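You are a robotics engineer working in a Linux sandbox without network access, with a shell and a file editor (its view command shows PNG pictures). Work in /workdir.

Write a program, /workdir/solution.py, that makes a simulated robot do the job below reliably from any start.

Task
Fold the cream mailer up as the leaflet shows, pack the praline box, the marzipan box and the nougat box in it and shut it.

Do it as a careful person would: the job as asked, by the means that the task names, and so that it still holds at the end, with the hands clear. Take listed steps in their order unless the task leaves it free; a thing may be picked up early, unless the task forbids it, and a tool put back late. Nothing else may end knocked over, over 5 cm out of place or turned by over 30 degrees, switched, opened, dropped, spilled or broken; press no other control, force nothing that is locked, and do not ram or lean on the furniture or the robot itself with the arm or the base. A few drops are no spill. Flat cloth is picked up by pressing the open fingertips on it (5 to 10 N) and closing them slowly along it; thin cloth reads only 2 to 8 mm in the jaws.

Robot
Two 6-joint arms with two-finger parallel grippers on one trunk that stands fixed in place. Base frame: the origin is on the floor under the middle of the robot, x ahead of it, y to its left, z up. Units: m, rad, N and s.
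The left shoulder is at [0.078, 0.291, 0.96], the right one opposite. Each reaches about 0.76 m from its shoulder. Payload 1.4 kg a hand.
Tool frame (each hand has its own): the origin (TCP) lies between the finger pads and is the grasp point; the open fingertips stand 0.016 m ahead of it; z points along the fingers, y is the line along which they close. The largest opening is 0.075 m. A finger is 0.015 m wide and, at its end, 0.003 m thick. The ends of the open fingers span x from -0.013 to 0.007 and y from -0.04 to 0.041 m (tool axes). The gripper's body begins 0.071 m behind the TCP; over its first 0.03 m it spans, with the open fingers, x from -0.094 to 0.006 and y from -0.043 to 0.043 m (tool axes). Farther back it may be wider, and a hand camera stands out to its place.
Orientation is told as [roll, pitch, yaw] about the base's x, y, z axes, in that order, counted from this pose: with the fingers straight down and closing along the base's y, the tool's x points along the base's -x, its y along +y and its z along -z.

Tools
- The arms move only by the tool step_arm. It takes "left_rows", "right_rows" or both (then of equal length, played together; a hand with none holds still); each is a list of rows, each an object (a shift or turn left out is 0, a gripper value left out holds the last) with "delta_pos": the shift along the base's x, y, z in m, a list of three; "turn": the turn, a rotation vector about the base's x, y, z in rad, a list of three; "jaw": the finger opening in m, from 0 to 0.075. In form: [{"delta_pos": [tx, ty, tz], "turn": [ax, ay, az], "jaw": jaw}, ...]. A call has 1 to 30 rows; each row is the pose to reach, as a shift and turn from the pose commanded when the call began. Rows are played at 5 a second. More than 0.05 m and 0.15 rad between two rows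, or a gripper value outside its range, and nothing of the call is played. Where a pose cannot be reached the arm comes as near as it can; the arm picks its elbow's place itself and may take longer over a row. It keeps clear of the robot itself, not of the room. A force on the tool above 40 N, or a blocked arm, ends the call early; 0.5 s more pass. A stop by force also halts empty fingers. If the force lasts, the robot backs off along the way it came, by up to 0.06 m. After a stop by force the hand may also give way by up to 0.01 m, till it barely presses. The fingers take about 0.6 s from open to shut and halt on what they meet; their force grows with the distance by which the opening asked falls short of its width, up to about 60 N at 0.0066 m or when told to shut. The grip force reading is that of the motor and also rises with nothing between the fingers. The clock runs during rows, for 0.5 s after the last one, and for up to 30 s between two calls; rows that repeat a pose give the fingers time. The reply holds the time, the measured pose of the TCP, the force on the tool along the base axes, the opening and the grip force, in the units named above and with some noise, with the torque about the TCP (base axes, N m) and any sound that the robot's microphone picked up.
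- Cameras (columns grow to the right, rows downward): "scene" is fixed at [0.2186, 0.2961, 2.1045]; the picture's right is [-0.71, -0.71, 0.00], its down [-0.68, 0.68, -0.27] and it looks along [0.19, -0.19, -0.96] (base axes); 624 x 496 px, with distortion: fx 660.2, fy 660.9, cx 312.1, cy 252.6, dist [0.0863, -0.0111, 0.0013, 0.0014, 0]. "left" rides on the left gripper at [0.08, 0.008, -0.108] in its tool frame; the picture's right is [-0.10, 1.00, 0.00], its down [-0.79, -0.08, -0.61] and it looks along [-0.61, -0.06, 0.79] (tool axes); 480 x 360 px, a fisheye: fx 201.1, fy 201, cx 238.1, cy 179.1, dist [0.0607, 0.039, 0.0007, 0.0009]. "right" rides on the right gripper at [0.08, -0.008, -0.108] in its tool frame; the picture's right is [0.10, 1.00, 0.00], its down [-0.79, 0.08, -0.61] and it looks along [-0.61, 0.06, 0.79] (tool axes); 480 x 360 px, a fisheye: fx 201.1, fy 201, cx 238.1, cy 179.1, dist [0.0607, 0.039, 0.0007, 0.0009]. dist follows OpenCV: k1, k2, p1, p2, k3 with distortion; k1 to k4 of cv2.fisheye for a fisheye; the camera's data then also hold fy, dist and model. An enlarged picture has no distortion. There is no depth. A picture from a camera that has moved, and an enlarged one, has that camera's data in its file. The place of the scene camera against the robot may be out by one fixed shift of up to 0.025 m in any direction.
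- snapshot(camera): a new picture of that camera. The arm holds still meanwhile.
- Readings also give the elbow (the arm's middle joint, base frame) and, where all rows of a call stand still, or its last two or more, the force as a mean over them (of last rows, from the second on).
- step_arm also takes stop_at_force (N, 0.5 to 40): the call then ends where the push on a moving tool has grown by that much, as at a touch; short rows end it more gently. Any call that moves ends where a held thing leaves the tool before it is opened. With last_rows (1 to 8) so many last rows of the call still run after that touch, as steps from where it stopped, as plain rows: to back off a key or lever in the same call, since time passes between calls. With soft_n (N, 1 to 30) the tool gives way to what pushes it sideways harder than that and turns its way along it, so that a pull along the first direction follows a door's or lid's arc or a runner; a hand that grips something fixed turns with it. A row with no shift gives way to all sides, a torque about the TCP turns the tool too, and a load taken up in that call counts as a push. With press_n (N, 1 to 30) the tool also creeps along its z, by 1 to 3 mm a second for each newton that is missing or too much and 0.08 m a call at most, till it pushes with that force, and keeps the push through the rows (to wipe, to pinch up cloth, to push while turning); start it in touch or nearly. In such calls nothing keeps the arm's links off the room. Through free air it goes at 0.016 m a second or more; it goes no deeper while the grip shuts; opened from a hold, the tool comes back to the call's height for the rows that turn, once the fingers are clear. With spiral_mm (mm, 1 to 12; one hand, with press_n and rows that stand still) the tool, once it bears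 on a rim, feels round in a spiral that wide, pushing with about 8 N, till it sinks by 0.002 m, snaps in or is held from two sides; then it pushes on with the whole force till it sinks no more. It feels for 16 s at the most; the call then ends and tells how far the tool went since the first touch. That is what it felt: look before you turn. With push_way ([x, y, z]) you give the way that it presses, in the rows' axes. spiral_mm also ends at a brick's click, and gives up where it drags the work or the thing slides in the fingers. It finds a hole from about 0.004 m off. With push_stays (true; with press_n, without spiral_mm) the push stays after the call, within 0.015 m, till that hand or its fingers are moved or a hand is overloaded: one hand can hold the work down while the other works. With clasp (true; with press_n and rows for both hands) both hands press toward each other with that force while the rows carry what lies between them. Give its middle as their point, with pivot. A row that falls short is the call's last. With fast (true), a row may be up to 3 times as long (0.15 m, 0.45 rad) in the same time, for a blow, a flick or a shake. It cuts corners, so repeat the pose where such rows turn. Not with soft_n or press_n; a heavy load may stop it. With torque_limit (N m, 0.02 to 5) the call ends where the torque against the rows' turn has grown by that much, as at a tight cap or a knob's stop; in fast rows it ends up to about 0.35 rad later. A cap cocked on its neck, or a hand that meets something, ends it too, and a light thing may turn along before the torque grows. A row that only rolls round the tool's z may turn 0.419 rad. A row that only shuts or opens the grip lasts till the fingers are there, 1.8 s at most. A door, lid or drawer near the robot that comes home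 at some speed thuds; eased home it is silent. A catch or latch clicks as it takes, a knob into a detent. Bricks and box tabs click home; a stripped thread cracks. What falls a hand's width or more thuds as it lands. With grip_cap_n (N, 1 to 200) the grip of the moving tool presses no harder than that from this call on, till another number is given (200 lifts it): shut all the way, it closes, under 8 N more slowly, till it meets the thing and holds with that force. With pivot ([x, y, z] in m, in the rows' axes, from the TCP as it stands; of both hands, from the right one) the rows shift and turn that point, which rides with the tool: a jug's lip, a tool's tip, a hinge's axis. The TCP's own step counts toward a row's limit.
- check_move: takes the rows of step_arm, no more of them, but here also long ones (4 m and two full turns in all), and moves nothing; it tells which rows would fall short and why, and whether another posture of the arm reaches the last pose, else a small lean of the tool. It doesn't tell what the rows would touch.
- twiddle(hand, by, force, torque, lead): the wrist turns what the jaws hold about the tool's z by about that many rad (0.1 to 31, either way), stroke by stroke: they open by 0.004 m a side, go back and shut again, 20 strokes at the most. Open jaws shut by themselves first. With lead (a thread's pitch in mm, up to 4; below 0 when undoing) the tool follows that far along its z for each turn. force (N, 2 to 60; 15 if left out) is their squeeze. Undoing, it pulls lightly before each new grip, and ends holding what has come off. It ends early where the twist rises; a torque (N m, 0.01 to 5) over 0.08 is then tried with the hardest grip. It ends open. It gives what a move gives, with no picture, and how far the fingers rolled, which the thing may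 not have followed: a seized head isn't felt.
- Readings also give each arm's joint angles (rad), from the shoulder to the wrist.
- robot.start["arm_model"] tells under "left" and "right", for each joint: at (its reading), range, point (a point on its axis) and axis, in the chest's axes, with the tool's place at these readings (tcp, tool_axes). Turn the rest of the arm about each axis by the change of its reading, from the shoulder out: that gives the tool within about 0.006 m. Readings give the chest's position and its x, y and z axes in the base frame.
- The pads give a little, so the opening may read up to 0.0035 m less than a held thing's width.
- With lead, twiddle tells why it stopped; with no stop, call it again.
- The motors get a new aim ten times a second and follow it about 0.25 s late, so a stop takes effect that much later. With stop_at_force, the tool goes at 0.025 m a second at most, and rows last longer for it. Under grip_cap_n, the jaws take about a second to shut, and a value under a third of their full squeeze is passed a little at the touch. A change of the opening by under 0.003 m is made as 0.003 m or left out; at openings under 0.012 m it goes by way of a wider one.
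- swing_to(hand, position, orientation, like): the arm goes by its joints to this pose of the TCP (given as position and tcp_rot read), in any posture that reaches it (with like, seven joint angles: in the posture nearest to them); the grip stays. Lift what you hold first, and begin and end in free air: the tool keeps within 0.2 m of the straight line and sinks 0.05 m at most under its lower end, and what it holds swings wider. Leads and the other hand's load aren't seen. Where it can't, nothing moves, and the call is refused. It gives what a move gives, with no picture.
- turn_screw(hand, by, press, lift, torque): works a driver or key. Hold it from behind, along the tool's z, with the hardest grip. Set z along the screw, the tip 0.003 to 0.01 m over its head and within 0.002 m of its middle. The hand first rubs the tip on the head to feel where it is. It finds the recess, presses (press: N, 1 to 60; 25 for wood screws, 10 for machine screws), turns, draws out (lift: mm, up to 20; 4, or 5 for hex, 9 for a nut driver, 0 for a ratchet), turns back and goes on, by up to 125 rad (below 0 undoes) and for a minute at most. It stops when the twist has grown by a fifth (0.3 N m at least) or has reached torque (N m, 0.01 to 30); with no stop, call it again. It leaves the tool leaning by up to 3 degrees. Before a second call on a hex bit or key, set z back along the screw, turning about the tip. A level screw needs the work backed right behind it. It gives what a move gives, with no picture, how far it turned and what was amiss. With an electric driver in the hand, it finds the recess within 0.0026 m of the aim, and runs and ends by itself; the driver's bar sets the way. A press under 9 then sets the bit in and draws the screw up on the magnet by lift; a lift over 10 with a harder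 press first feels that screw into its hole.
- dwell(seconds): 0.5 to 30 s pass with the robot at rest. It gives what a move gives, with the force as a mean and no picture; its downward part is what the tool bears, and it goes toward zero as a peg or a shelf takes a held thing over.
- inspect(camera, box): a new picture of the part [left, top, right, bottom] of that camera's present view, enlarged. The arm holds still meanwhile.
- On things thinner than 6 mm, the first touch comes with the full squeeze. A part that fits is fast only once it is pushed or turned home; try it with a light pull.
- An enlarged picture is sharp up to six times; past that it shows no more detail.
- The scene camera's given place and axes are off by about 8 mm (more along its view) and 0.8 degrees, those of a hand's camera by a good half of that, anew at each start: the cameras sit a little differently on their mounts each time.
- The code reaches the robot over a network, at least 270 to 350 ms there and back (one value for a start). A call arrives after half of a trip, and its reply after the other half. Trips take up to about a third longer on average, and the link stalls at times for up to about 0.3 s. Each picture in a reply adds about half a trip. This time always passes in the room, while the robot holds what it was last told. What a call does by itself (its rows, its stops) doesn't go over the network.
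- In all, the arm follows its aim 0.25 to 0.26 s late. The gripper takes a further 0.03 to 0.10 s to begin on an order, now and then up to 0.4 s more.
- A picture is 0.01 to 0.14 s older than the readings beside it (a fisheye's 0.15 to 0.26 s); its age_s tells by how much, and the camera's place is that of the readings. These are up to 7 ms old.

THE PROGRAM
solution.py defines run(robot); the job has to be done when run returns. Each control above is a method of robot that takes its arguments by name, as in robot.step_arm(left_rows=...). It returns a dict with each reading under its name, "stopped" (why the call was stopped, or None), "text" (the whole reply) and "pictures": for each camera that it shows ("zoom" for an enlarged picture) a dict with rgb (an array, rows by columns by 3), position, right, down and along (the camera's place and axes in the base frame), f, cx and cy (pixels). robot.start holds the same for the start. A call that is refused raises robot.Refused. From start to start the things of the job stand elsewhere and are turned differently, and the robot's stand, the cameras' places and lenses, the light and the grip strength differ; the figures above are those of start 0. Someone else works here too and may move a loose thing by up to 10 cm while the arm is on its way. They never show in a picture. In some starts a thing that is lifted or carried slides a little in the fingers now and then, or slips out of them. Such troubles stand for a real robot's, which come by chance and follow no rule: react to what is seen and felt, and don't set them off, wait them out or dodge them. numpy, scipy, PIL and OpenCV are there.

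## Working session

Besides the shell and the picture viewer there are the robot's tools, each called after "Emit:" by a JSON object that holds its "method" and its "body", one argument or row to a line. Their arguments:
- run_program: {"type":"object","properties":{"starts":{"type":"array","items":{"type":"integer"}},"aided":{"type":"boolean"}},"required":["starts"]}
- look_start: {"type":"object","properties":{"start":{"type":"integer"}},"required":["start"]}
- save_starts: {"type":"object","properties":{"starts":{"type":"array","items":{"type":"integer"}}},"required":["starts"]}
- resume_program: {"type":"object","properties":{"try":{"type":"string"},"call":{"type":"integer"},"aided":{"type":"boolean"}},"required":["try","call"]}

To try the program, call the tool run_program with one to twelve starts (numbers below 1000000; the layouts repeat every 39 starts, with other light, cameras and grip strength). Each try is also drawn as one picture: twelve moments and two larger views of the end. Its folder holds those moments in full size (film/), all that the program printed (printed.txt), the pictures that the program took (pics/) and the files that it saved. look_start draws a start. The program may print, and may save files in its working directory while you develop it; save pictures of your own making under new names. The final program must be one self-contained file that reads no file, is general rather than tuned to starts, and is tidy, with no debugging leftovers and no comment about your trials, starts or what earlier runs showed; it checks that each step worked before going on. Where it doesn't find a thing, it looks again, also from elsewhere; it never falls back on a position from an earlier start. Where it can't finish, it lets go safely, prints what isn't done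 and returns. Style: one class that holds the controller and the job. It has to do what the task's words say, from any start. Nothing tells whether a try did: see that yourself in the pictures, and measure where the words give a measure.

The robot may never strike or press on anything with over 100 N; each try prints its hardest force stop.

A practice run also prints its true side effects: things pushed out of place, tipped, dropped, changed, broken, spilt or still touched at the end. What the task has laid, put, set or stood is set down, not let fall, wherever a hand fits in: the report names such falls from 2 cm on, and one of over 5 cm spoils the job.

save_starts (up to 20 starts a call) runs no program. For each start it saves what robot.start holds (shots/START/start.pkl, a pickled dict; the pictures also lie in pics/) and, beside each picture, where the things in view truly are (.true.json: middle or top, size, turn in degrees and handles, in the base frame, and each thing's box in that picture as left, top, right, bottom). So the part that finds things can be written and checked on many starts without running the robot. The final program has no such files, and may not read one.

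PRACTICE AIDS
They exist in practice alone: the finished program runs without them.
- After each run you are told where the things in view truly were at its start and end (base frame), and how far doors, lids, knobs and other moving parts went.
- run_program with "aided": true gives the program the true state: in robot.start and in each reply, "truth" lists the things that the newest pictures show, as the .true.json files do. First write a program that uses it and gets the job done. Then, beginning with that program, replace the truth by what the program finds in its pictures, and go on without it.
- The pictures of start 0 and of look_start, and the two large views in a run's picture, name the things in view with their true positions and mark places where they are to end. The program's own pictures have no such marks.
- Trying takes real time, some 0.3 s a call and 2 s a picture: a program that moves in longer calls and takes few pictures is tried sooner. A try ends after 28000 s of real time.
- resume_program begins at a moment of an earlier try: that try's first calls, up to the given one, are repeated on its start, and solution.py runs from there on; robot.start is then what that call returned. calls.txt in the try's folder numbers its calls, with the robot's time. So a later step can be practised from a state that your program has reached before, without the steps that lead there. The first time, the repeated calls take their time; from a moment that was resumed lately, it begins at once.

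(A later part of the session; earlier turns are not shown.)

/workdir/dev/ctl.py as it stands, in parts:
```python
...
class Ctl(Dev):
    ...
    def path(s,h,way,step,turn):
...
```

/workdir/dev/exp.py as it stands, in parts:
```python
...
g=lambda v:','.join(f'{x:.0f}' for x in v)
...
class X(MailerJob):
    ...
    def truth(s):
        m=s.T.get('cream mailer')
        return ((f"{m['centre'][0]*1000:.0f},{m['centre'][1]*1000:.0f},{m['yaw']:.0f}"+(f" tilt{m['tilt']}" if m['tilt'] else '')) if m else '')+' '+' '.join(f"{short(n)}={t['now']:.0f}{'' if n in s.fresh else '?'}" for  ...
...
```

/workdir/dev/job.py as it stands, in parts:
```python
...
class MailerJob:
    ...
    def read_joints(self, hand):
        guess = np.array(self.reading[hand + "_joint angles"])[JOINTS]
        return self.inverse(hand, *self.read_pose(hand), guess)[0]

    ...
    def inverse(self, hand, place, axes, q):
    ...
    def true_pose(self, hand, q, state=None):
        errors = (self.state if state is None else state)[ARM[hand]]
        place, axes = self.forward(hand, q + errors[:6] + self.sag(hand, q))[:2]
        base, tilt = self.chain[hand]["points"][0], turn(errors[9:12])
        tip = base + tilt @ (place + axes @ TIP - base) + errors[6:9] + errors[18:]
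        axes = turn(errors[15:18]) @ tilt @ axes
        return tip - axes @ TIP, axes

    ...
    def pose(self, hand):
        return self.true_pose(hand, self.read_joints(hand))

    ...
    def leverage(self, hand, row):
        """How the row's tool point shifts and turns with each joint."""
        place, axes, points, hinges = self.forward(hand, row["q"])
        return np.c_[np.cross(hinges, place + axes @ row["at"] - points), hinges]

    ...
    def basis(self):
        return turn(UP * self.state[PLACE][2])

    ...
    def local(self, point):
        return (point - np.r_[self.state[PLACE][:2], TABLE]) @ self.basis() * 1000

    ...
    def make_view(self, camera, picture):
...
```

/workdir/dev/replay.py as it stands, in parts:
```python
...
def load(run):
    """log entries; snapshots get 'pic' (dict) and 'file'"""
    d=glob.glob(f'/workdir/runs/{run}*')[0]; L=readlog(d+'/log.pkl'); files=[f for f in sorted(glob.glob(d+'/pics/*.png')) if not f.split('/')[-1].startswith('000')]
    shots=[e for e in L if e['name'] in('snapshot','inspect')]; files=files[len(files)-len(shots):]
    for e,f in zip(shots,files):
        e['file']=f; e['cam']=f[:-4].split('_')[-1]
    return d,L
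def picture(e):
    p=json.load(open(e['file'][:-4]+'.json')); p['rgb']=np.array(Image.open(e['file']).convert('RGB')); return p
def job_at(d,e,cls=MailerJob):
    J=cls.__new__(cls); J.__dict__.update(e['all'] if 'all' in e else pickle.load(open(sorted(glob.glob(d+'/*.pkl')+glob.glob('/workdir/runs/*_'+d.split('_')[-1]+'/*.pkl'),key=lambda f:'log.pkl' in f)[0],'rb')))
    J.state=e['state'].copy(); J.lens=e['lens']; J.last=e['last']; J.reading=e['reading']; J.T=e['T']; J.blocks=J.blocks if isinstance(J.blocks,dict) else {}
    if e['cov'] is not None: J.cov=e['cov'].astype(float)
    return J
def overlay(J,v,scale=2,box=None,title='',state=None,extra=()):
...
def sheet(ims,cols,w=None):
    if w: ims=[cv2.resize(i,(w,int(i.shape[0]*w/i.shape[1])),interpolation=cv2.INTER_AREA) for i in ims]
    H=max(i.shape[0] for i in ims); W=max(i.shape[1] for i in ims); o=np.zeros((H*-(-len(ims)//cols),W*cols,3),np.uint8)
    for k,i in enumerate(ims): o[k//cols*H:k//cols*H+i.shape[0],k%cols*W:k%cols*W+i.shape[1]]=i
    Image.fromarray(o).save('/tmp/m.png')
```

Emit:
{"method": "run_program", "body": {
  "starts": [12,0,19],
  "aided": true
}}

```text
start 12: the program ran to its end; ended at 488 s after 173 calls; force stops 1, the hardest at 40 N; side effects: none; picture: runs/053_start12/film.png
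truly, at the start (base frame, m): cream mailer middle [0.421, 0.167, 0.721], turned -84.0 degrees; praline box middle [0.623, -0.085, 0.739], turned -102.0 degrees; cream mailer inside top [0.425, 0.168, 0.723], turned -84.0 degrees; marzipan box middle [0.607, -0.161, 0.738], turned -102.0 degrees; nougat box middle [0.59, -0.237, 0.738], turned -102.0 degrees; cream mailer front wall middle [0.336, 0.158, 0.721], turned to 0.0 degrees (shut 90.0, open 0.0); cream mailer right front ear middle [0.348, 0.05, 0.721], turned to -0.0 degrees (shut 90.0, open 0.0); cream mailer right outer wall middle [0.433, 0.048, 0.721], turned to -0.0 degrees (shut 90.0, open 0.0); cream mailer left front ear middle [0.326, 0.267, 0.721], turned to -0.0 degrees (shut 90.0, open 0.0); cream mailer right wall top middle [0.437, 0.013, 0.721], turned to 0.0 degrees (shut 90.0, open 0.0); cream mailer right inner wall middle [0.441, -0.021, 0.721], turned to 0.0 degrees (shut 90.0, open 0.0); cream mailer left outer wall middle [0.408, 0.287, 0.721], turned to -0.0 degrees (shut 90.0, open 0.0); cream mailer back wall middle [0.506, 0.176, 0.721], turned to -0.0 degrees (shut 90.0, open 0.0); cream mailer right back ear middle [0.516, 0.068, 0.721], turned to 0.0 degrees (shut 90.0, open 0.0); cream mailer left wall top middle [0.405, 0.321, 0.721], turned to 0.0 degrees (shut 90.0, open 0.0); cream mailer left back ear middle [0.493, 0.284, 0.721], turned to 0.0 degrees (shut 90.0, open 0.0)
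truly, at the end (base frame, m): cream mailer middle [0.406, 0.183, 0.721], turned -92.0 degrees; praline box middle [0.623, -0.085, 0.739], turned -102.0 degrees; cream mailer inside top [0.41, 0.183, 0.723], turned -92.0 degrees; marzipan box middle [0.607, -0.161, 0.738], turned -102.0 degrees; nougat box middle [0.59, -0.237, 0.738], turned -102.0 degrees; cream mailer right lid wing middle [0.518, 0.08, 0.818], turned to 4.7 degrees (shut 90.0, open 0.0); cream mailer right front ear middle [0.336, 0.076, 0.748], turned to 0.4 degrees (shut 90.0, open 0.0); cream mailer left front ear middle [0.342, 0.293, 0.748], turned to 0.6 degrees (shut 90.0, open 0.0); cream mailer left lid wing middle [0.524, 0.28, 0.816], turned to 0.1 degrees (shut 90.0, open 0.0); cream mailer right wall top middle [0.402, 0.028, 0.722], turned to 0.2 degrees (shut 90.0, open 0.0); cream mailer right inner wall middle [0.401, -0.006, 0.722], turned to 0.0 degrees (shut 90.0, open 0.0); cream mailer right outer wall middle [0.403, 0.063, 0.722], turned to 0.2 degrees (shut 90.0, open 0.0); cream mailer right back ear middle [0.474, 0.073, 0.747], turned to -13.6 degrees (shut 90.0, open 0.0); cream mailer left wall top middle [0.41, 0.338, 0.722], turned to 0.0 degrees (shut 90.0, open 0.0); cream mailer left inner wall middle [0.411, 0.372, 0.722], turned to 0.0 degrees (shut 90.0, open 0.0); cream mailer left outer wall middle [0.409, 0.303, 0.722], turned to 0.3 degrees (shut 90.0, open 0.0)
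truly, parts that move: cream mailer front wall turns from 90 (shut) to 0 (open) degrees: 0 at the start, -0.1 to 123.9 on the way, 62.9 at the end; cream mailer right front ear turns from 90 (shut) to 0 (open) degrees: -0 at the start, -0 to 0.4 on the way, 0.4 at the end; cream mailer right outer wall turns from 90 (shut) to 0 (open) degrees: -0 at the start, -0 to 1.3 on the way, 0.2 at the end; cream mailer left front ear turns from 90 (shut) to 0 (open) degrees: -0 at the start, -0 to 0.6 on the way, 0.6 at the end; cream mailer right wall top turns from 90 (shut) to 0 (open) degrees: 0 at the start, 0 to 0.2 on the way, 0.2 at the end; cream mailer right inner wall turns from 90 (shut) to 0 (open) degrees: 0 at the start, 0 to 0 on the way, 0 at the end; cream mailer left outer wall turns from 90 (shut) to 0 (open) degrees: -0 at the start, -0 to 1.4 on the way, 0.3 at the end; cream mailer back wall turns from 90 (shut) to 0 (open) degrees: -0 at the start, -0 to 147.6 on the way, 68.3 at the end

start 0: the program ran to its end; ended at 227 s after 83 calls; force stops 0; side effects: none; picture: runs/053_start0/film.png
truly, at the start (base frame, m): cream mailer middle [0.488, 0.235, 0.721], turned -97.0 degrees; praline box middle [0.468, -0.24, 0.739], turned 34.0 degrees; cream mailer inside top [0.492, 0.234, 0.723], turned -97.0 degrees; marzipan box middle [0.532, -0.196, 0.738], turned 34.0 degrees; nougat box middle [0.597, -0.153, 0.738], turned 34.0 degrees; cream mailer right front ear middle [0.391, 0.138, 0.721], turned to -0.0 degrees (shut 90.0, open 0.0); cream mailer front wall middle [0.404, 0.246, 0.721], turned to 0.0 degrees (shut 90.0, open 0.0); cream mailer right outer wall middle [0.473, 0.116, 0.721], turned to -0.0 degrees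 (shut 90.0, open 0.0); cream mailer right wall top middle [0.468, 0.081, 0.721], turned to 0.0 degrees (shut 90.0, open 0.0); cream mailer right inner wall middle [0.464, 0.047, 0.721], turned to 0.0 degrees (shut 90.0, open 0.0); cream mailer left front ear middle [0.419, 0.353, 0.721], turned to -0.0 degrees (shut 90.0, open 0.0); cream mailer right back ear middle [0.558, 0.116, 0.721], turned to 0.0 degrees (shut 90.0, open 0.0); cream mailer left outer wall middle [0.504, 0.354, 0.721], turned to -0.0 degrees (shut 90.0, open 0.0); cream mailer back wall middle [0.573, 0.224, 0.721], turned to -0.0 degrees (shut 90.0, open 0.0); cream mailer left wall top middle [0.508, 0.388, 0.721], turned to 0.0 degrees (shut 90.0, open 0.0); treats board middle [0.532, -0.196, 0.725], turned 34.0 degrees
truly, at the end (base frame, m): cream mailer middle [0.386, 0.204, 0.722], turned -105.0 degrees; praline box middle [0.468, -0.24, 0.739], turned 34.0 degrees; cream mailer inside top [0.39, 0.203, 0.723], turned -105.0 degrees; marzipan box middle [0.532, -0.196, 0.738], turned 34.0 degrees; nougat box middle [0.597, -0.153, 0.738], turned 34.0 degrees; cream mailer left wall top middle [0.425, 0.354, 0.722], turned to 0.0 degrees (shut 90.0, open 0.0); cream mailer left front ear middle [0.332, 0.33, 0.722], turned to 0.1 degrees (shut 90.0, open 0.0); cream mailer left outer wall middle [0.417, 0.32, 0.722], turned to 0.0 degrees (shut 90.0, open 0.0); cream mailer left inner wall middle [0.434, 0.387, 0.722], turned to 0.0 degrees (shut 90.0, open 0.0); cream mailer right wall top middle [0.347, 0.054, 0.722], turned to -0.1 degrees (shut 90.0, open 0.0); cream mailer right inner wall middle [0.338, 0.021, 0.722], turned to 0.1 degrees (shut 90.0, open 0.0); cream mailer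 right outer wall middle [0.356, 0.088, 0.722], turned to 0.0 degrees (shut 90.0, open 0.0); cream mailer right back ear middle [0.44, 0.078, 0.722], turned to 0.0 degrees (shut 90.0, open 0.0); cream mailer left back ear middle [0.495, 0.288, 0.722], turned to 0.0 degrees (shut 90.0, open 0.0); cream mailer front wall middle [0.304, 0.226, 0.722], turned to 0.0 degrees (shut 90.0, open 0.0); cream mailer right front ear middle [0.277, 0.12, 0.722], turned to 0.0 degrees (shut 90.0, open 0.0)
truly, parts that move: cream mailer right front ear turns from 90 (shut) to 0 (open) degrees: -0 at the start, -0 to -0 on the way, 0 at the end; cream mailer front wall turns from 90 (shut) to 0 (open) degrees: 0 at the start, 0 to 0 on the way, 0 at the end; cream mailer right outer wall turns from 90 (shut) to 0 (open) degrees: -0 at the start, -0 to -0 on the way, 0 at the end; cream mailer right wall top turns from 90 (shut) to 0 (open) degrees: 0 at the start, -0.1 to 0.4 on the way, -0.1 at the end; cream mailer right inner wall turns from 90 (shut) to 0 (open) degrees: 0 at the start, 0 to 0.1 on the way, 0.1 at the end; cream mailer left front ear turns from 90 (shut) to 0 (open) degrees: -0 at the start, -0 to 0.1 on the way, 0.1 at the end; cream mailer right back ear turns from 90 (shut) to 0 (open) degrees: 0 at the start, 0 to 0 on the way, 0 at the end; cream mailer left outer wall turns from 90 (shut) to 0 (open) degrees: -0 at the start, -0 to -0 on the way, 0 at the end

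start 19: the program ran to its end; ended at 435 s after 151 calls; force stops 3, the hardest at 40 N; side effects: none; picture: runs/053_start19/film.png
truly, at the start (base frame, m): cream mailer middle [0.438, 0.0, 0.721], turned -62.0 degrees; praline box middle [0.552, -0.409, 0.739], turned 108.0 degrees; cream mailer inside top [0.442, 0.002, 0.723], turned -62.0 degrees; marzipan box middle [0.528, -0.335, 0.738], turned 108.0 degrees; nougat box middle [0.503, -0.26, 0.738], turned 108.0 degrees; cream mailer left front ear middle [0.312, 0.056, 0.721], turned to -0.0 degrees (shut 90.0, open 0.0); cream mailer left outer wall middle [0.381, 0.106, 0.721], turned to -0.0 degrees (shut 90.0, open 0.0); cream mailer left wall top middle [0.365, 0.137, 0.721], turned to 0.0 degrees (shut 90.0, open 0.0); cream mailer front wall middle [0.363, -0.04, 0.721], turned to 0.0 degrees (shut 90.0, open 0.0); cream mailer left inner wall middle [0.348, 0.167, 0.721], turned to 0.0 degrees (shut 90.0, open 0.0); cream mailer left back ear middle [0.461, 0.136, 0.721], turned to 0.0 degrees (shut 90.0, open 0.0); cream mailer right front ear middle [0.416, -0.135, 0.721], turned to -0.0 degrees (shut 90.0, open 0.0); cream mailer back wall middle [0.514, 0.041, 0.721], turned to -0.0 degrees (shut 90.0, open 0.0); cream mailer right outer wall middle [0.495, -0.105, 0.721], turned to -0.0 degrees (shut 90.0, open 0.0); cream mailer left lid wing middle [0.54, 0.169, 0.721], turned to 0.0 degrees (shut 90.0, open 0.0); cream mailer right wall top middle [0.512, -0.136, 0.721], turned to 0.0 degrees (shut 90.0, open 0.0)
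truly, at the end (base frame, m): cream mailer middle [0.281, 0.239, 0.721], turned -144.0 degrees; praline box middle [0.552, -0.409, 0.739], turned 108.0 degrees; cream mailer inside top [0.283, 0.235, 0.723], turned -144.0 degrees; marzipan box middle [0.528, -0.335, 0.738], turned 108.0 degrees; nougat box middle [0.503, -0.26, 0.738], turned 108.0 degrees; cream mailer right lid wing middle [0.254, 0.105, 0.83], turned to 3.2 degrees (shut 90.0, open 0.0); cream mailer tuck flap middle [0.359, 0.132, 0.899], turned to 0.1 degrees (shut 90.0, open 0.0); cream mailer lid middle [0.336, 0.163, 0.829], turned to -16.8 degrees (shut 90.0, open 0.0); cream mailer right back ear middle [0.232, 0.122, 0.75], turned to -10.7 degrees (shut 90.0, open 0.0); cream mailer front wall middle [0.231, 0.307, 0.722], turned to 0.8 degrees (shut 90.0, open 0.0); cream mailer left front ear middle [0.319, 0.371, 0.722], turned to 0.2 degrees (shut 90.0, open 0.0); cream mailer back wall middle [0.317, 0.189, 0.752], turned to 77.8 degrees (shut 90.0, open 0.0); cream mailer right wall top middle [0.156, 0.147, 0.721], turned to 0.1 degrees (shut 90.0, open 0.0); cream mailer right outer wall middle [0.184, 0.168, 0.721], turned to -0.2 degrees (shut 90.0, open 0.0); cream mailer right inner wall middle [0.128, 0.127, 0.721], turned to 0.0 degrees (shut 90.0, open 0.0); cream mailer left lid wing middle [0.417, 0.222, 0.829], turned to 0.1 degrees (shut 90.0, open 0.0)
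truly, parts that move: cream mailer left front ear turns from 90 (shut) to 0 (open) degrees: -0 at the start, -0 to 0.2 on the way, 0.2 at the end; cream mailer left outer wall turns from 90 (shut) to 0 (open) degrees: -0 at the start, -0 to 1.1 on the way, 0.1 at the end; cream mailer left wall top turns from 90 (shut) to 0 (open) degrees: 0 at the start, -0.2 to 0.1 on the way, -0.1 at the end; cream mailer front wall turns from 90 (shut) to 0 (open) degrees: 0 at the start, 0 to 3.3 on the way, 0.8 at the end; cream mailer left inner wall turns from 90 (shut) to 0 (open) degrees: 0 at the start, 0 to 0.2 on the way, 0.1 at the end; cream mailer left back ear turns from 90 (shut) to 0 (open) degrees: 0 at the start, -19.3 to 0 on the way, -10.8 at the end; cream mailer right front ear turns from 90 (shut) to 0 (open) degrees: -0 at the start, -0 to -0 on the way, 0 at the end; cream mailer back wall turns from 90 (shut) to 0 (open) degrees: -0 at the start, -0.1 to 143.6 on the way, 77.8 at the end
```

```bash
cd /workdir; for s in 12 0 19; do echo "--- $s"; cut -c1-230 runs/053_start$s/out.txt; done; for f in $(ls /tmp/out | sort -n); do echo "$f: $(tail -n 1 /tmp/out/$f | cut -c1-100)"; done
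```

```text
--- 12
blank 0.72 405,155,-84 blank 0.71 405,155,-84 left 6 seat 0.94 0.13/0.91 0.55/0.94 0.45/0.97 0.15/0.95 0.41/0.95 0.13/0.87 
blank 0.71 405,155,-84 blank 0.42 405,160,-84 right 6 seat 1.0 0.08/0.95 0.64/0.96 0.48/0.98 0.13/0.95 0.41/0.95 0.21/0.92 
0.43/0.92 pra 0.31/0.65 mar 0.85/0.58 nou 0.90/0.82 #41 lr fit92 421,167,-84 e-6,3,0

edge 0.284 {'lea': '857,233,720', 'pra': '617,-88,739', 'mar': '600,-163,738', 'nou': '583,-240,738', 'boa': '600,-164,725'}
== #41 89s raising the wing
#50 lr fit93 357,197,-111 e-5,1,0
wing [ 17.2 -24.1  95.5] [ 17.  -34.   92.5] hold [-50. 181.   4.] 10.000000000000012
#54 r fit99 357,197,-111 e-3,-1,0
#56 peak 9 147s r=127,179,11 e=-4,-2,-3 r=1 F=-7.1,0.0,1.5 w=29   | 357,197,-111 RLW=6
#57 peak 20 149s r=125,179,21 e=-4,-2,-1 r=1 F=-7.6,0.2,-0.3 w=29   | 357,197,-111 RLW=17
#58 peak 33 151s r=120,179,32 e=-3,-3,-1 r=1 F=-7.4,0.3,-2.0 w=29   | 357,197,-111 RLW=31
#59 peak 39 153s r=117,178,36 e=2,-3,-6 r=1 F=-6.6,-0.0,-2.4 w=29   | 357,197,-111 RLW=37
#60 peak 46 154s r=113,178,41 e=2,-3,-4 r=1 F=-7.3,0.4,-4.4 w=29   | 357,197,-111 RLW=44
#63 r fit98 357,197,-111 e-4,-0,0 RLW19-1
#66 peak 92 169s r=74,186,49 e=-3,4,5 r=1 F=-2.7,0.3,-2.5 w=32   | 357,197,-111 RLW=95
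#72 lr fit91 357,197,-111 e-5,2,1 RLW49-3
== #72 187s raising the back wall
back 162.0 [113.6 171.3   0. ] [-1.  -0.3  0. ] [  0. -42.   4.]
#76 r fit93 357,196,-111 e-5,1,1 RLW49+1
Setback in raising the back wall: stopped in row 3 (left hand): the force on the tool passed its limit at 40 N (the readings are from after the stop); the commanded pose is now the measured one.
#97 lr fit84 323,222,-116 e-5,2,0 BW77+0? RBE-12-0 LBE-12-2? L-18-1 RLW15-1
== #97 254s creasing the front wall
#99 r fit82 323,222,-116 e-3,0,-0 BW77+0 RBE-12-0 LBE-12-2? L-18-0 RLW15+2
#107 l fit81 382,193,-88 e-4,2,0 tilt2 BW67+3 RBE-12-2 LBE-12-3 L-12-7 RLW19-2
crease [420. 200. -92.] 67.5 [-15. -72.   4.] [ -0.  -50.   86.6]
#112 peak 68 318s r=113,-109,185 e=-2,-15,-21 r=6 F=0.2,-0.3,4.5 w=2  ['stops so far: 1, the hardest at 40 N'] | 346,190,-88 tilt72 FW=72 BW=69 RBE=-12 LBE=-12 L=-21 RLW=19 TF=-10
#120 lr fit87 392,190,-87 e-4,3,0 FW26-2? BW69+1? RBE-12-0 LBE-12-1 L-17-2? RLW15-1
== #120 342s raising the back wall
back 162.0 [113.1 184.8   0. ] [-1.  -0.3  0. ] [ -0. -42.   4.]
#124 r fit80 392,190,-87 e-2,1,-0 FW26-2 BW69+1 RBE-12-0 LBE-12-1? L-17-1? RLW15+2
#137 peak 162,-62,-15,-75,-75 389s r=110,-6,95 e=-2,2,6 r=2 F=-3.4,2.1,-4.7 w=2  ['stops so far: 1, the hardest at 40 N'] | 393,190,-87 FW=26 BW=148 RBE=-31 LBE=-12? L=-47 RLW=-15
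#147 rl fit87 391,187,-91 e-4,3,0 FW26-2? BW77+1? RBE-14-1 LBE-14-1 L-25-2? RLW5-1
== #147 416s raising the front wall
front [0.3 1.  0. ] 76 118 hold [64. 16.  4.] [ 54.2 -16.4  82.4]
#151 l fit76 391,187,-91 e-4,1,-1 FW26-0 BW77-7 RBE-14-1 LBE-14-1? L-25-7 RLW5-1
#156 peak 76 445s l=-31,-79,55 e=-1,-11,4 r=2 F=-3.7,-3.2,21.7 w=33  ['stops so far: 1, the hardest at 40 N'] | 391,187,-91 FW=66 BW=77 RBE=-14 LBE=-14? L=-25 RLW=5
#165 peak  468s l=-32,-27,42 e=-2,2,4 r=1 F=2.7,-0.4,-2.7 w=2  ['stops so far: 1, the hardest at 40 N'] | 391,187,-91 FW=124 BW=69 RBE=-14? LBE=-14 L=-25 RLW=5?
#173 lr fit85 406,183,-92 e-3,3,1 FW63-1? BW68+0? RBE-14-1 LBE-14-1? L-25-1? RLW5-1
LEFT raising the back wall
--- 0
blank 0.47 495,205,-96 blank 0.4 490,205,-96 left 6 seat 1.0 0.21/0.97 0.19/0.98 0.17/0.99 0.02/0.93 0.39/0.96 0.01/0.94 
blank 0.39 490,205,-96 blank 0.35 490,205,-96 right 6 seat 1.0 0.09/0.92 0.49/0.98 0.36/0.98 0.14/0.98 0.33/0.98 0.17/0.95 
0.20/0.98 pra 0.47/0.42 mar 0.99/0.80 nou 0.85/0.83 #41 lr fit98 488,235,-97 e-11,0,-0

edge 0.28 {'lea': '861,182,720', 'pra': '456,-245,739', 'mar': '518,-202,738', 'nou': '583,-160,738', 'boa': '519,-203,725'}
== #41 92s raising the wing
#50 rl fit98 386,204,-105 e-11,-1,1
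wing [ 16.8 -43.6  88.4] [ 16.1 -61.2  77.4] hold [-50. 181.   4.] 15.620499351813299
#54 r fit95 386,204,-105 e-12,-0,0
#56 peak 8 149s r=128,177,11 e=-4,-4,-4 r=1 F=-7.3,0.1,1.4 w=29   | 386,204,-105 RLW=5
Setback in raising the wing: stopped in row 4 (right hand): the arm was blocked (hand on something outside); the commanded pose is now the measured one.
#67 lr fit97 386,204,-105 e-10,-0,1
== #67 176s raising the wing
wing [ 16.8 -43.6  88.4] [ 16.1 -61.2  77.4] hold [-50. 181.   4.] 15.620499351813299
#71 r fit97 386,204,-105 e-12,-1,1
Setback in raising the wing: stopped in row 4 (right hand): the arm was blocked (hand on something outside); the commanded pose is now the measured one.
#83 lr fit98 386,204,-105 e-10,-1,1
LEFT raising the wing
--- 19
blank 0.69 465,-20,-60 blank 0.71 465,-20,-60 left 6 seat 1.0 0.12/0.44 0.24/0.91 0.28/0.93 0.18/0.91 0.43/0.95 0.17/0.91 0.26/0.90 
blank 0.71 465,-20,-60 blank 0.44 460,-15,-64 right 6 seat 1.0 0.53/0.89 0.44/0.87 0.38/0.91 0.22/0.94 0.29/0.86 0.29/0.87 
0.27/0.90   tight way right 309.0
pra 0.78/0.39 mar 0.85/0.57 nou 0.81/0.83 #42 rl fit78 438,0,-62 e-6,5,1

edge 0.28 {'lea': '535,-253,720', 'pra': '536,-395,739', 'mar': '519,-332,738', 'nou': '494,-259,738', 'boa': '516,-327,725'}
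== #42 92s raising the wing
  tight way right 1302.0
Setback in raising the wing: stopped in row 18 (left hand): the force on the tool passed its limit at 40 N (the readings are from after the stop); the commanded pose is now the measured one.
  tight way right 397.0
#58 lr fit27 376,130,-86 e56,-125,25
#62 lr fit81 376,130,-86 e-7,4,-0
== #62 162s raising the wing
#72 lr fit88 359,204,-113 e-8,4,1
wing [ 17.2 -24.1  95.5] [ 17.  -34.   92.5] hold [-50. 181.   4.] 10.000000000000012
#76 r fit97 359,204,-113 e-9,4,1
#78 peak 9 230s r=129,179,11 e=-3,-2,-3 r=2 F=-4.7,-1.2,7.0 w=28  ['stops so far: 1, the hardest at 40 N'] | 359,204,-113 RLW=5
#79 peak 16 232s r=128,179,18 e=-1,-2,-4 r=1 F=-5.1,-1.2,6.1 w=28  ['stops so far: 1, the hardest at 40 N'] | 359,204,-113 RLW=14
#80 peak 26 234s r=125,178,27 e=-0,-3,-2 r=1 F=-6.0,-0.6,3.4 w=28  ['stops so far: 1, the hardest at 40 N'] | 359,204,-113 RLW=25
#81 peak 30 235s r=123,178,30 e=4,-3,-7 r=1 F=-5.6,-1.0,3.8 w=28  ['stops so far: 1, the hardest at 40 N'] | 359,204,-113 RLW=28
#82 peak 37 237s r=120,178,36 e=2,-3,-4 r=1 F=-6.5,-0.6,2.1 w=28  ['stops so far: 1, the hardest at 40 N'] | 359,204,-113 RLW=36
#83 peak 46 239s r=115,178,42 e=3,-3,-3 r=1 F=-5.9,-0.8,2.5 w=28  ['stops so far: 1, the hardest at 40 N'] | 359,204,-113 RLW=45
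#86 r fit89 359,204,-113 e-7,3,1 RLW19-2
#88 peak 92 252s r=80,182,46 e=3,1,1 r=1 F=1.7,-2.6,8.7 w=32  ['stops so far: 1, the hardest at 40 N'] | 359,204,-113 RLW=88
#94 lr fit85 359,204,-113 e-8,4,1 RLW45-4
== #94 270s raising the back wall
back 162.0 [114.5 159.    0. ] [-0.9 -0.4  0. ] [-60. -42.   4.]
#98 r fit85 359,204,-113 e-8,4,1 RLW45-1
Setback in raising the back wall: stopped in row 3 (left hand): the force on the tool passed its limit at 40 N (the readings are from after the stop); the commanded pose is now the measured one.
#119 lr fit73 333,232,-125 e-6,2,2 LBE-6-7? BW73+1? L-16-2 RBE-6+0 RLW15-1
== #119 335s raising the back wall
back 162.0 [100.6 195.    0. ] [-0.9 -0.4  0. ] [-60. -42.   4.]
#123 r fit61 334,232,-125 e-6,2,2 LBE-6-7 BW73+1 L-16-1 RBE-6+0 RLW15+2
Setback in raising the back wall: stopped in row 4 (left hand): the force on the tool passed its limit at 40 N (the readings are from after the stop); the commanded pose is now the measured one.
#143 lr fit66 281,239,-144 e-9,2,1 LBE-11-3? BW78+1 L-17-2 RBE-11-49
== #143 399s creasing the front wall
Setback in creasing the front wall: the hands find no place where they can work on the mailer.
#147 rl fit62 281,239,-144 e-8,3,1 LBE-11-3? BW78+1 L-17-1 RBE-11-48
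== #147 424s creasing the front wall
Setback in creasing the front wall: the hands find no place where they can work on the mailer.
#151 rl fit60 281,239,-144 e-8,3,1 LBE-11-2? BW78+1 L-17-2 RBE-11-47
LEFT creasing the front wall
2.txt: LEFT: folding the right side sim 313 cpu 66
6.txt: LEFT: None sim 947 cpu 43
22.txt: LEFT: None sim 989 cpu 49
26.txt: LEFT: None sim 942 cpu 44
27.txt: LEFT: None sim 957 cpu 47
29.txt: LEFT: None sim 926 cpu 44
30.txt: LEFT: None sim 951 cpu 43
31.txt: LEFT: None sim 975 cpu 43
32.txt: LEFT: None sim 995 cpu 48
33.txt: LEFT: None sim 995 cpu 51
34.txt: LEFT: None sim 944 cpu 42
35.txt: LEFT: None sim 935 cpu 41
36.txt: LEFT: None sim 959 cpu 45
37.txt: LEFT: None sim 953 cpu 44
38.txt: LEFT: None sim 909 cpu 43
```

```bash
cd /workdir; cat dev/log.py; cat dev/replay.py
```

```text
import sys; sys.path.insert(0,'/workdir/dev')
from replay import *
# usage: log.py run first last [pics]
d,L=load(sys.argv[1]); a,b=int(sys.argv[2]),int(sys.argv[3]); ims=[]; hands=[h for h in HANDS if h[0] in (sys.argv[4] if len(sys.argv)>4 else 'lr')]
for e in L:
    if not a<=e['call']<=b: continue
    J=job_at(d,e,X); J.fresh=set(e['T'])
    if e['name']=='step_arm':
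        J.reading=dict(J.reading,**e['reply']); o=''
        for h in hands:
            p,R=J.pose(h); q=J.read_joints(h); qs=J.inverse(h,*e['sent'][h],q)[0]; at=e['last'][h]['at']; pd,Rd=J.true_pose(h,e['last'][h]['q'])
            Lv=J.leverage(h,dict(q=q,at=at)); F=np.linalg.lstsq(Lv[:,:3]/np.sqrt(STIFFNESS)[:,None],(qs-q)*np.sqrt(STIFFNESS),rcond=None)[0]@J.basis()
            o+=f" {h[0]}={g(J.local(p+R@at))} aim={g(J.local(pd+Rd@at))} F={F.round(1)} w={J.reading[h+'_width']*1000:.0f}"
        print(e['call'],o,J.truth())
    elif e['name']=='snapshot' and e['cam'] in HANDS:
        v=J.make_view(e['cam'],picture(e)); ims.append(overlay(J,v,2,title=str(e['call'])))
    elif e['name']=='inspect': ims.append(np.ascontiguousarray(picture(e)['rgb'])); cv2.putText(ims[-1],str(e['call']),(4,14),0,.5,(255,255,0),1,cv2.LINE_AA)
if ims: sheet(ims,min(3,len(ims)),560)
import sys,json; sys.path.insert(0,'/workdir/dev')
from exp import *
from PIL import Image
def load(run):
    """log entries; snapshots get 'pic' (dict) and 'file'"""
    d=glob.glob(f'/workdir/runs/{run}*')[0]; L=readlog(d+'/log.pkl'); files=[f for f in sorted(glob.glob(d+'/pics/*.png')) if not f.split('/')[-1].startswith('000')]
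    shots=[e for e in L if e['name'] in('snapshot','inspect')]; files=files[len(files)-len(shots):]
    for e,f in zip(shots,files):
        e['file']=f; e['cam']=f[:-4].split('_')[-1]
    return d,L
def picture(e):
    p=json.load(open(e['file'][:-4]+'.json')); p['rgb']=np.array(Image.open(e['file']).convert('RGB')); return p
def job_at(d,e,cls=MailerJob):
    J=cls.__new__(cls); J.__dict__.update(e['all'] if 'all' in e else pickle.load(open(sorted(glob.glob(d+'/*.pkl')+glob.glob('/workdir/runs/*_'+d.split('_')[-1]+'/*.pkl'),key=lambda f:'log.pkl' in f)[0],'rb')))
    J.state=e['state'].copy(); J.lens=e['lens']; J.last=e['last']; J.reading=e['reading']; J.T=e['T']; J.blocks=J.blocks if isinstance(J.blocks,dict) else {}
    if e['cov'] is not None: J.cov=e['cov'].astype(float)
    return J
def overlay(J,v,scale=2,box=None,title='',state=None,extra=()):
    im=cv2.resize(v['rgb'],None,fx=scale,fy=scale,interpolation=cv2.INTER_CUBIC); rots,shifts=J.frames(state)
    pts=J.edges_in_sight(v,J.state if state is None else state)[1]
    if 'free' in v: im=np.uint8(im*(.6+.4*cv2.resize(v['free'],im.shape[1::-1]))[...,None])
    def dot(P,c):
        for x,y in (project(v,P)+.5)*scale-.5:
            if 0<=x<im.shape[1] and 0<=y<im.shape[0]: cv2.circle(im,(int(x*16),int(y*16)),14,c,-1,cv2.LINE_AA,4)
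    dot(pts,(255,0,0))
    if v.get('hand'):
        h=v['hand']; R=v['axes']@J.lens[h][1].T; p=v['place']-R@J.lens[h][0]; w=v['jaw']*500
        F=np.array([(6.5,s*(w+np.interp(z,(-40,-11,16),(18.6,6.6,1.9))),z) for s in(1,-1) for z in range(16,-41,-4)])/1000; dot(p+F@R.T,(0,255,0))
    for P,c in extra: dot(P,c)
    if box: im=im[box[1]*scale:box[3]*scale,box[0]*scale:box[2]*scale]
    im=np.ascontiguousarray(im); cv2.putText(im,title,(4,14),0,.5,(255,255,0),1,cv2.LINE_AA); return im
def sheet(ims,cols,w=None):
    if w: ims=[cv2.resize(i,(w,int(i.shape[0]*w/i.shape[1])),interpolation=cv2.INTER_AREA) for i in ims]
    H=max(i.shape[0] for i in ims); W=max(i.shape[1] for i in ims); o=np.zeros((H*-(-len(ims)//cols),W*cols,3),np.uint8)
    for k,i in enumerate(ims): o[k//cols*H:k//cols*H+i.shape[0],k%cols*W:k%cols*W+i.shape[1]]=i
    Image.fromarray(o).save('/tmp/m.png')
```

```bash
cd /workdir; export OMP_NUM_THREADS=1; cat > dev/log.py <<'E'
import sys; sys.path.insert(0,'/workdir/dev')
from replay import *
# usage: log.py run first last [l|r|lr] [q]
d,L=load(sys.argv[1]); a,b=int(sys.argv[2]),int(sys.argv[3]); ims=[]; hands=[h for h in HANDS if h[0] in (sys.argv[4] if len(sys.argv)>4 else 'lr')]
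for e in L:
    if not a<=e['call']<=b: continue
    J=job_at(d,e,X); J.fresh=set(e['T'])
    if e['name']=='step_arm':
        J.reading=dict(J.reading,**e['reply']); o=''
        for h in hands:
            p,R=J.pose(h); q=J.read_joints(h); qs=J.inverse(h,*e['sent'][h],q)[0]; at=e['last'][h]['at']; pd,Rd=J.true_pose(h,e['last'][h]['q'])
            Lv=J.leverage(h,dict(q=q,at=at)); F=np.linalg.lstsq(Lv[:,:3]/np.sqrt(STIFFNESS)[:,None],(qs-q)*np.sqrt(STIFFNESS),rcond=None)[0]@J.basis()
            o+=f" {h[0]}={g(J.local(p+R@at))} e={g((p+R@at-pd-Rd@at)@J.basis()*1000)} F={g(F)} ft={g(-np.array(J.reading[h+'_ft_force'])@J.basis())} w={J.reading[h+'_width']*1000:.0f}"
            if 'q' in sys.argv: o+=f" q={g(q*100)} d={g((qs-q)*1000)}"
        print(e['call'],o,'STOP' if e['reply']['stopped'] else '',J.truth() if 'n' not in sys.argv else '')
    elif e['name']=='snapshot' and e['cam'] in HANDS:
        v=J.make_view(e['cam'],picture(e)); ims.append(overlay(J,v,2,title=str(e['call'])))
    elif e['name']=='inspect': ims.append(np.ascontiguousarray(picture(e)['rgb'])); cv2.putText(ims[-1],str(e['call']),(4,14),0,.5,(255,255,0),1,cv2.LINE_AA)
if ims: sheet(ims,min(3,len(ims)),560)
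E
python3 dev/log.py 053_start12 73 90; python3 dev/log.py 053_start19 96 111
```

```text
73  l=-1,-42,55 e=-1,0,1 F=0,0,-0 ft=2,-1,-0 w=0 r=168,55,202 e=0,1,-1 F=2,-0,2 ft=2,-0,-0 w=75  357,197,-111 RLW=49
74  l=-2,-51,2 e=-2,-9,-2 F=6,9,-24 ft=3,8,-25 w=0 r=168,55,202 e=1,1,-1 F=2,-0,2 ft=2,-2,-0 w=75  357,197,-111 RLW=49
75  l=-1,-51,2 e=-1,-9,-2 F=6,9,-24 ft=2,7,-24 w=0 r=132,182,60 e=-0,-1,0 F=0,0,-1 ft=-2,4,-1 w=30  357,196,-111 RLW=49
77  l=-3,-51,2 e=-1,-9,-2 F=6,9,-24 ft=2,7,-22 w=0 r=101,171,30 e=0,-0,0 F=-2,0,-2 ft=-3,3,-2 w=30  357,196,-111 RLW=49
78  l=-3,-51,2 e=-1,-8,-2 F=6,8,-23 ft=1,6,-22 w=0 r=99,174,29 e=-2,3,-0 F=-2,-0,-2 ft=-4,2,-2 w=2  358,196,-111 RLW=51
79  l=-3,-51,2 e=-1,-8,-2 F=6,8,-23 ft=1,6,-22 w=0 r=106,162,61 e=-1,3,4 F=-0,-3,2 ft=1,-6,1 w=2  358,196,-111 tilt5 FW=5 BW=7 L=5 RLW=36
80  l=-3,-51,2 e=-1,-8,-2 F=6,8,-23 ft=1,6,-20 w=0 r=111,140,90 e=0,6,1 F=-1,-6,0 ft=0,-7,1 w=2  358,196,-111 tilt6 FW=6 BW=21 L=14 RLW=23
81  l=-3,-50,2 e=-1,-8,-2 F=5,8,-23 ft=-0,6,-20 w=0 r=114,101,110 e=1,0,1 F=-1,-6,-2 ft=-0,-7,-2 w=2  358,195,-111 BW=58 L=6 RLW=9
82  l=-3,-50,2 e=-1,-8,-2 F=5,8,-23 ft=0,5,-19 w=0 r=114,57,122 e=0,0,3 F=-3,-4,-6 ft=-4,-3,-5 w=2  358,195,-111 BW=82 L=6 RLW=2
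83  l=-4,-50,2 e=-2,-7,-2 F=5,8,-22 ft=1,5,-19 w=0 r=114,20,117 e=0,-1,4 F=-11,-2,-13 ft=-9,1,-11 w=2  358,195,-111 BW=106 L=-5 RLW=-3
84  l=-5,-49,2 e=-3,-6,-2 F=5,8,-22 ft=1,4,-19 w=0 r=111,-0,101 e=-2,-4,2 F=-14,-1,-14 ft=-12,-1,-12 w=2  360,198,-110 BW=136 RBE=-3 L=-35 RLW=-9
85  l=-5,-49,2 e=-3,-6,-2 F=5,8,-22 ft=1,5,-18 w=0 r=111,-1,97 e=-2,-0,7 F=-14,-0,-15 ft=-13,1,-13 w=2  360,198,-110 BW=141 RBE=-12 L=-39 RLW=-11
86  l=-5,-49,2 e=-3,-6,-2 F=5,8,-22 ft=2,5,-19 w=0 r=111,-4,91 e=-2,1,10 F=-19,-0,-19 ft=-16,1,-17 w=2  360,198,-110 BW=147 RBE=-28 L=-47 RLW=-13
87  l=-6,-43,8 e=-4,-1,4 F=7,10,-26 ft=1,1,-2 w=0 r=102,1,107 e=-11,7,32 F=-27,-0,-25 ft=1,0,-0 w=2 STOP 344,211,-100 BW=130 RBE=-12 L=-27 RLW=-4
88  l=-5,-47,6 e=1,-3,-2 F=0,0,0 ft=1,1,-1 w=0 r=102,1,107 e=-0,0,-0 F=0,-0,0 ft=-1,-1,-0 w=2  344,211,-100 BW=130 RBE=-12 L=-27 RLW=-4
89  l=-14,-74,39 e=1,-8,-7 F=-4,-6,11 ft=-2,-1,-1 w=0 r=101,1,107 e=-0,0,-0 F=0,-0,0 ft=-0,-1,-0 w=2  344,211,-100 BW=130 RBE=-12 L=-27 RLW=-3
90  l=-13,-73,99 e=1,-6,-6 F=-2,-2,6 ft=-0,-0,1 w=0 r=101,1,107 e=-0,0,-0 F=0,0,0 ft=-1,-1,-1 w=2  344,211,-100 BW=130 RBE=-12 L=-27 RLW=-3
96  l=-62,-51,1 e=-2,-9,-3 F=3,8,-23 ft=1,8,-27 w=0 r=166,59,205 e=-1,-1,2 F=2,0,2 ft=2,-1,-0 w=75  359,204,-113 RLW=45
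97  l=-61,-51,1 e=-2,-9,-3 F=3,8,-22 ft=1,8,-25 w=0 r=137,173,51 e=1,-3,-3 F=-0,0,-1 ft=-1,4,-1 w=30  359,204,-113 RLW=45
99  l=-61,-50,1 e=-1,-8,-3 F=3,8,-22 ft=0,7,-25 w=0 r=104,157,25 e=0,-2,-3 F=-2,0,-1 ft=-4,3,-1 w=30  359,204,-113 RLW=45
100  l=-62,-50,1 e=-1,-8,-3 F=3,8,-22 ft=2,8,-25 w=0 r=102,159,27 e=-2,0,-1 F=-1,0,-1 ft=-3,2,-1 w=30  359,204,-113 RLW=45
101  l=-62,-50,1 e=-1,-8,-3 F=3,8,-22 ft=0,8,-24 w=0 r=103,160,28 e=-1,1,0 F=-0,-0,-1 ft=-2,-2,-1 w=2  359,204,-113 RLW=45
102  l=-61,-50,2 e=-1,-8,-2 F=3,8,-22 ft=1,9,-26 w=0 r=109,149,52 e=0,1,-1 F=-0,-2,3 ft=-0,-5,3 w=2  359,204,-113 tilt2 FW=2 BW=10 L=5 RLW=32
103  l=-61,-50,2 e=-1,-8,-2 F=3,8,-22 ft=1,7,-25 w=0 r=113,127,79 e=1,3,-1 F=0,-5,2 ft=-0,-8,0 w=2  358,204,-114 tilt3 FW=3 BW=27 L=10 RLW=23
104  l=-61,-50,1 e=-1,-8,-3 F=3,7,-21 ft=2,8,-24 w=0 r=115,96,97 e=1,2,-1 F=2,-5,0 ft=-1,-6,-1 w=2  359,204,-114 BW=56 L=8 RLW=9
105  l=-61,-50,1 e=-1,-8,-3 F=3,7,-21 ft=2,7,-23 w=0 r=116,55,108 e=1,-2,2 F=2,-4,-2 ft=0,-4,-4 w=2  359,204,-114 BW=84 L=5 RLW=2
106  l=-61,-49,1 e=-1,-8,-3 F=2,7,-21 ft=0,8,-25 w=0 r=115,27,105 e=1,3,4 F=-7,-2,-11 ft=-6,-1,-12 w=2  359,204,-113 BW=102
107  l=-61,-49,1 e=-1,-7,-3 F=2,7,-20 ft=1,7,-25 w=0 r=114,0,87 e=0,-6,0 F=-12,-1,-13 ft=-11,0,-12 w=2  359,204,-113 LBE=-5 BW=137 L=-36 RBE=-5 RLW=-10
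108  l=-62,-49,1 e=-2,-7,-3 F=2,7,-20 ft=2,8,-22 w=0 r=114,-1,83 e=0,-2,4 F=-16,0,-16 ft=-15,1,-15 w=2  360,204,-113 LBE=-16 BW=142 L=-42 RBE=-16 RLW=-12
109  l=-64,-42,8 e=-4,0,4 F=3,8,-24 ft=-0,0,-0 w=0 r=106,4,92 e=-7,7,23 F=-28,1,-24 ft=-1,-2,-1 w=2 STOP 356,213,-109 LBE=-6 BW=133 L=-32 RBE=-6 RLW=-7
110  l=-65,-44,6 e=-2,-2,-2 F=0,0,1 ft=0,-1,-0 w=0 r=106,4,92 e=-0,0,0 F=0,-0,-0 ft=-1,-1,-1 w=2  356,214,-109 LBE=-6 BW=133 L=-32 RBE=-6 RLW=-7
111  l=-61,-74,41 e=3,-9,-6 F=-0,-4,8 ft=0,-1,2 w=0 r=106,5,93 e=-0,0,1 F=0,-0,0 ft=-2,-1,-2 w=2  355,214,-109 LBE=-6 BW=132 L=-31 RBE=-6 RLW=-6
```

```bash
cd /workdir; export OMP_NUM_THREADS=1; python3 dev/log.py 053_start0 53 58 r q; python3 dev/log.py 053_start0 72 74 r q;  python3 dev/log.py 053_start19 77 83 r q; python3 dev/log.py 053_start12 55 60 r q; python3 dev/log.py 053_start19 43 50 lr; grep -n "blocked" runs/053_start0/calls.txt | head -3
```

```text
53  r=141,180,24 e=1,-1,-1 F=-1,0,-1 ft=-5,2,-0 w=28 q=66,109,106,53,181,88 d=5,13,-8,6,10,6  386,204,-105 
55  r=128,176,3 e=-5,-5,3 F=-9,1,-7 ft=-12,2,-6 w=29 q=67,115,102,50,179,90 d=36,28,-13,-109,-72,34  386,204,-105 
56  r=128,177,11 e=-4,-4,-4 F=-6,-1,5 ft=-10,2,2 w=29 q=67,114,101,53,180,90 d=37,-46,-34,-124,-72,38  386,204,-105 RLW=5
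57  r=135,175,15 e=6,-6,-7 F=-8,-1,3 ft=1,-0,1 w=28 q=68,114,99,58,182,89 d=39,-40,-37,-146,-92,48 STOP 386,204,-105 
58  r=119,175,17 e=-2,1,1 F=0,-0,0 ft=1,0,0 w=28 q=68,114,98,58,181,89 d=1,-1,3,5,5,-0  386,204,-105 
72  r=128,176,3 e=-5,-5,3 F=-9,1,-7 ft=-10,2,-6 w=29 q=67,115,103,50,179,90 d=38,32,-19,-100,-63,29  386,204,-105 
73  r=137,174,9 e=6,-7,-6 F=-8,-0,4 ft=1,-1,-0 w=29 q=67,115,100,57,182,90 d=37,-52,-28,-163,-86,38 STOP 386,204,-105 
74  r=120,176,12 e=-3,2,1 F=1,-0,0 ft=1,0,-0 w=29 q=67,115,100,55,181,90 d=2,2,-2,16,9,1  386,204,-105 
77  r=130,178,4 e=-3,-3,4 F=-9,1,-7 ft=-12,2,-7 w=28 q=65,106,120,57,169,101 d=31,45,-63,-91,-37,29  359,204,-113 
78  r=129,179,11 e=-3,-2,-3 F=-6,-1,6 ft=-7,-1,3 w=28 q=66,104,119,59,170,101 d=30,-28,-89,-80,-48,34  359,204,-113 RLW=5
79  r=128,179,18 e=-1,-2,-4 F=-7,-1,5 ft=-6,-2,1 w=28 q=66,104,117,62,170,101 d=32,-21,-89,-83,-50,35  359,204,-113 RLW=14
80  r=125,178,27 e=-0,-3,-2 F=-8,0,-2 ft=-10,1,-1 w=28 q=66,104,112,67,170,101 d=32,17,-76,-98,-46,33  359,204,-113 RLW=25
81  r=123,178,30 e=4,-3,-7 F=-8,0,-3 ft=-10,2,-3 w=28 q=66,106,108,71,170,101 d=33,27,-79,-86,-45,37  359,204,-113 RLW=28
82  r=120,178,36 e=2,-3,-4 F=-9,0,-4 ft=-12,1,-3 w=28 q=67,106,105,74,170,102 d=33,29,-71,-103,-47,36  359,204,-113 RLW=36
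83  r=115,178,42 e=3,-3,-3 F=-9,0,-5 ft=-11,1,-5 w=28 q=67,107,100,77,171,102 d=32,45,-83,-88,-45,37  359,204,-113 RLW=45
55  r=128,178,3 e=-5,-3,3 F=-8,1,-6 ft=-9,1,-6 w=29 q=62,107,116,59,165,97 d=28,23,-23,-119,-52,32  357,197,-111 
56  r=127,179,11 e=-4,-2,-3 F=-6,-1,5 ft=-9,1,3 w=29 q=63,107,114,62,165,97 d=29,-48,-35,-127,-64,37  357,197,-111 RLW=6
57  r=125,179,21 e=-4,-2,-1 F=-7,-0,3 ft=-8,-0,2 w=29 q=63,106,112,65,165,97 d=29,-36,-31,-132,-63,35  357,197,-111 RLW=17
58  r=120,179,32 e=-3,-3,-1 F=-8,0,-3 ft=-7,-0,-3 w=29 q=63,106,107,70,165,97 d=29,7,-26,-122,-55,36  357,197,-111 RLW=31
59  r=117,178,36 e=2,-3,-6 F=-7,0,-4 ft=-8,1,-2 w=29 q=64,109,100,76,166,98 d=29,16,-26,-103,-49,34  357,197,-111 RLW=37
60  r=113,178,41 e=2,-3,-4 F=-7,0,-5 ft=-9,1,-3 w=29 q=64,110,94,80,166,98 d=28,16,-11,-115,-49,38  357,197,-111 RLW=44
43  l=-121,21,45 e=-1,1,1 F=0,0,-2 ft=3,1,-1 w=0 r=130,-160,96 e=-1,-2,-2 F=-0,0,-0 ft=-1,0,-1 w=75  438,0,-62 
44  l=-121,21,45 e=-1,1,1 F=0,0,-2 ft=3,1,-0 w=0 r=120,7,220 e=1,-1,0 F=-0,1,-1 ft=1,5,1 w=0  438,0,-62 
45  l=-120,21,45 e=0,1,1 F=0,0,-2 ft=1,1,0 w=0 r=81,62,47 e=1,2,3 F=-0,1,-2 ft=-0,6,-3 w=0  438,0,-62 
46  l=-125,18,4 e=-4,-2,0 F=0,0,-12 ft=-1,-2,-13 w=0 r=79,55,6 e=-1,-4,2 F=0,2,-12 ft=-1,5,-11 w=0  438,0,-62 
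47  l=-274,135,3 e=59,-47,-1 F=-11,9,-10 ft=-1,-2,0 w=0 r=-94,8,10 e=103,35,6 F=-16,-2,-13 ft=-0,-2,0 w=0 STOP 376,130,-86 
48  l=-275,136,3 e=-1,1,-0 F=0,-0,0 ft=-0,-0,-0 w=0 r=-92,8,10 e=2,1,-0 F=-0,-0,0 ft=-0,-2,-0 w=0  376,130,-86 
49  l=-276,136,45 e=-2,1,-3 F=0,0,5 ft=1,2,0 w=0 r=-93,8,10 e=1,1,-0 F=-0,-0,0 ft=0,-1,-1 w=0  376,130,-86 
50  l=-277,136,104 e=-2,1,-4 F=0,0,5 ft=-0,0,2 w=0 r=-93,8,10 e=1,0,-0 F=-0,-0,0 ft=0,-1,-1 w=0  376,130,-86 
```

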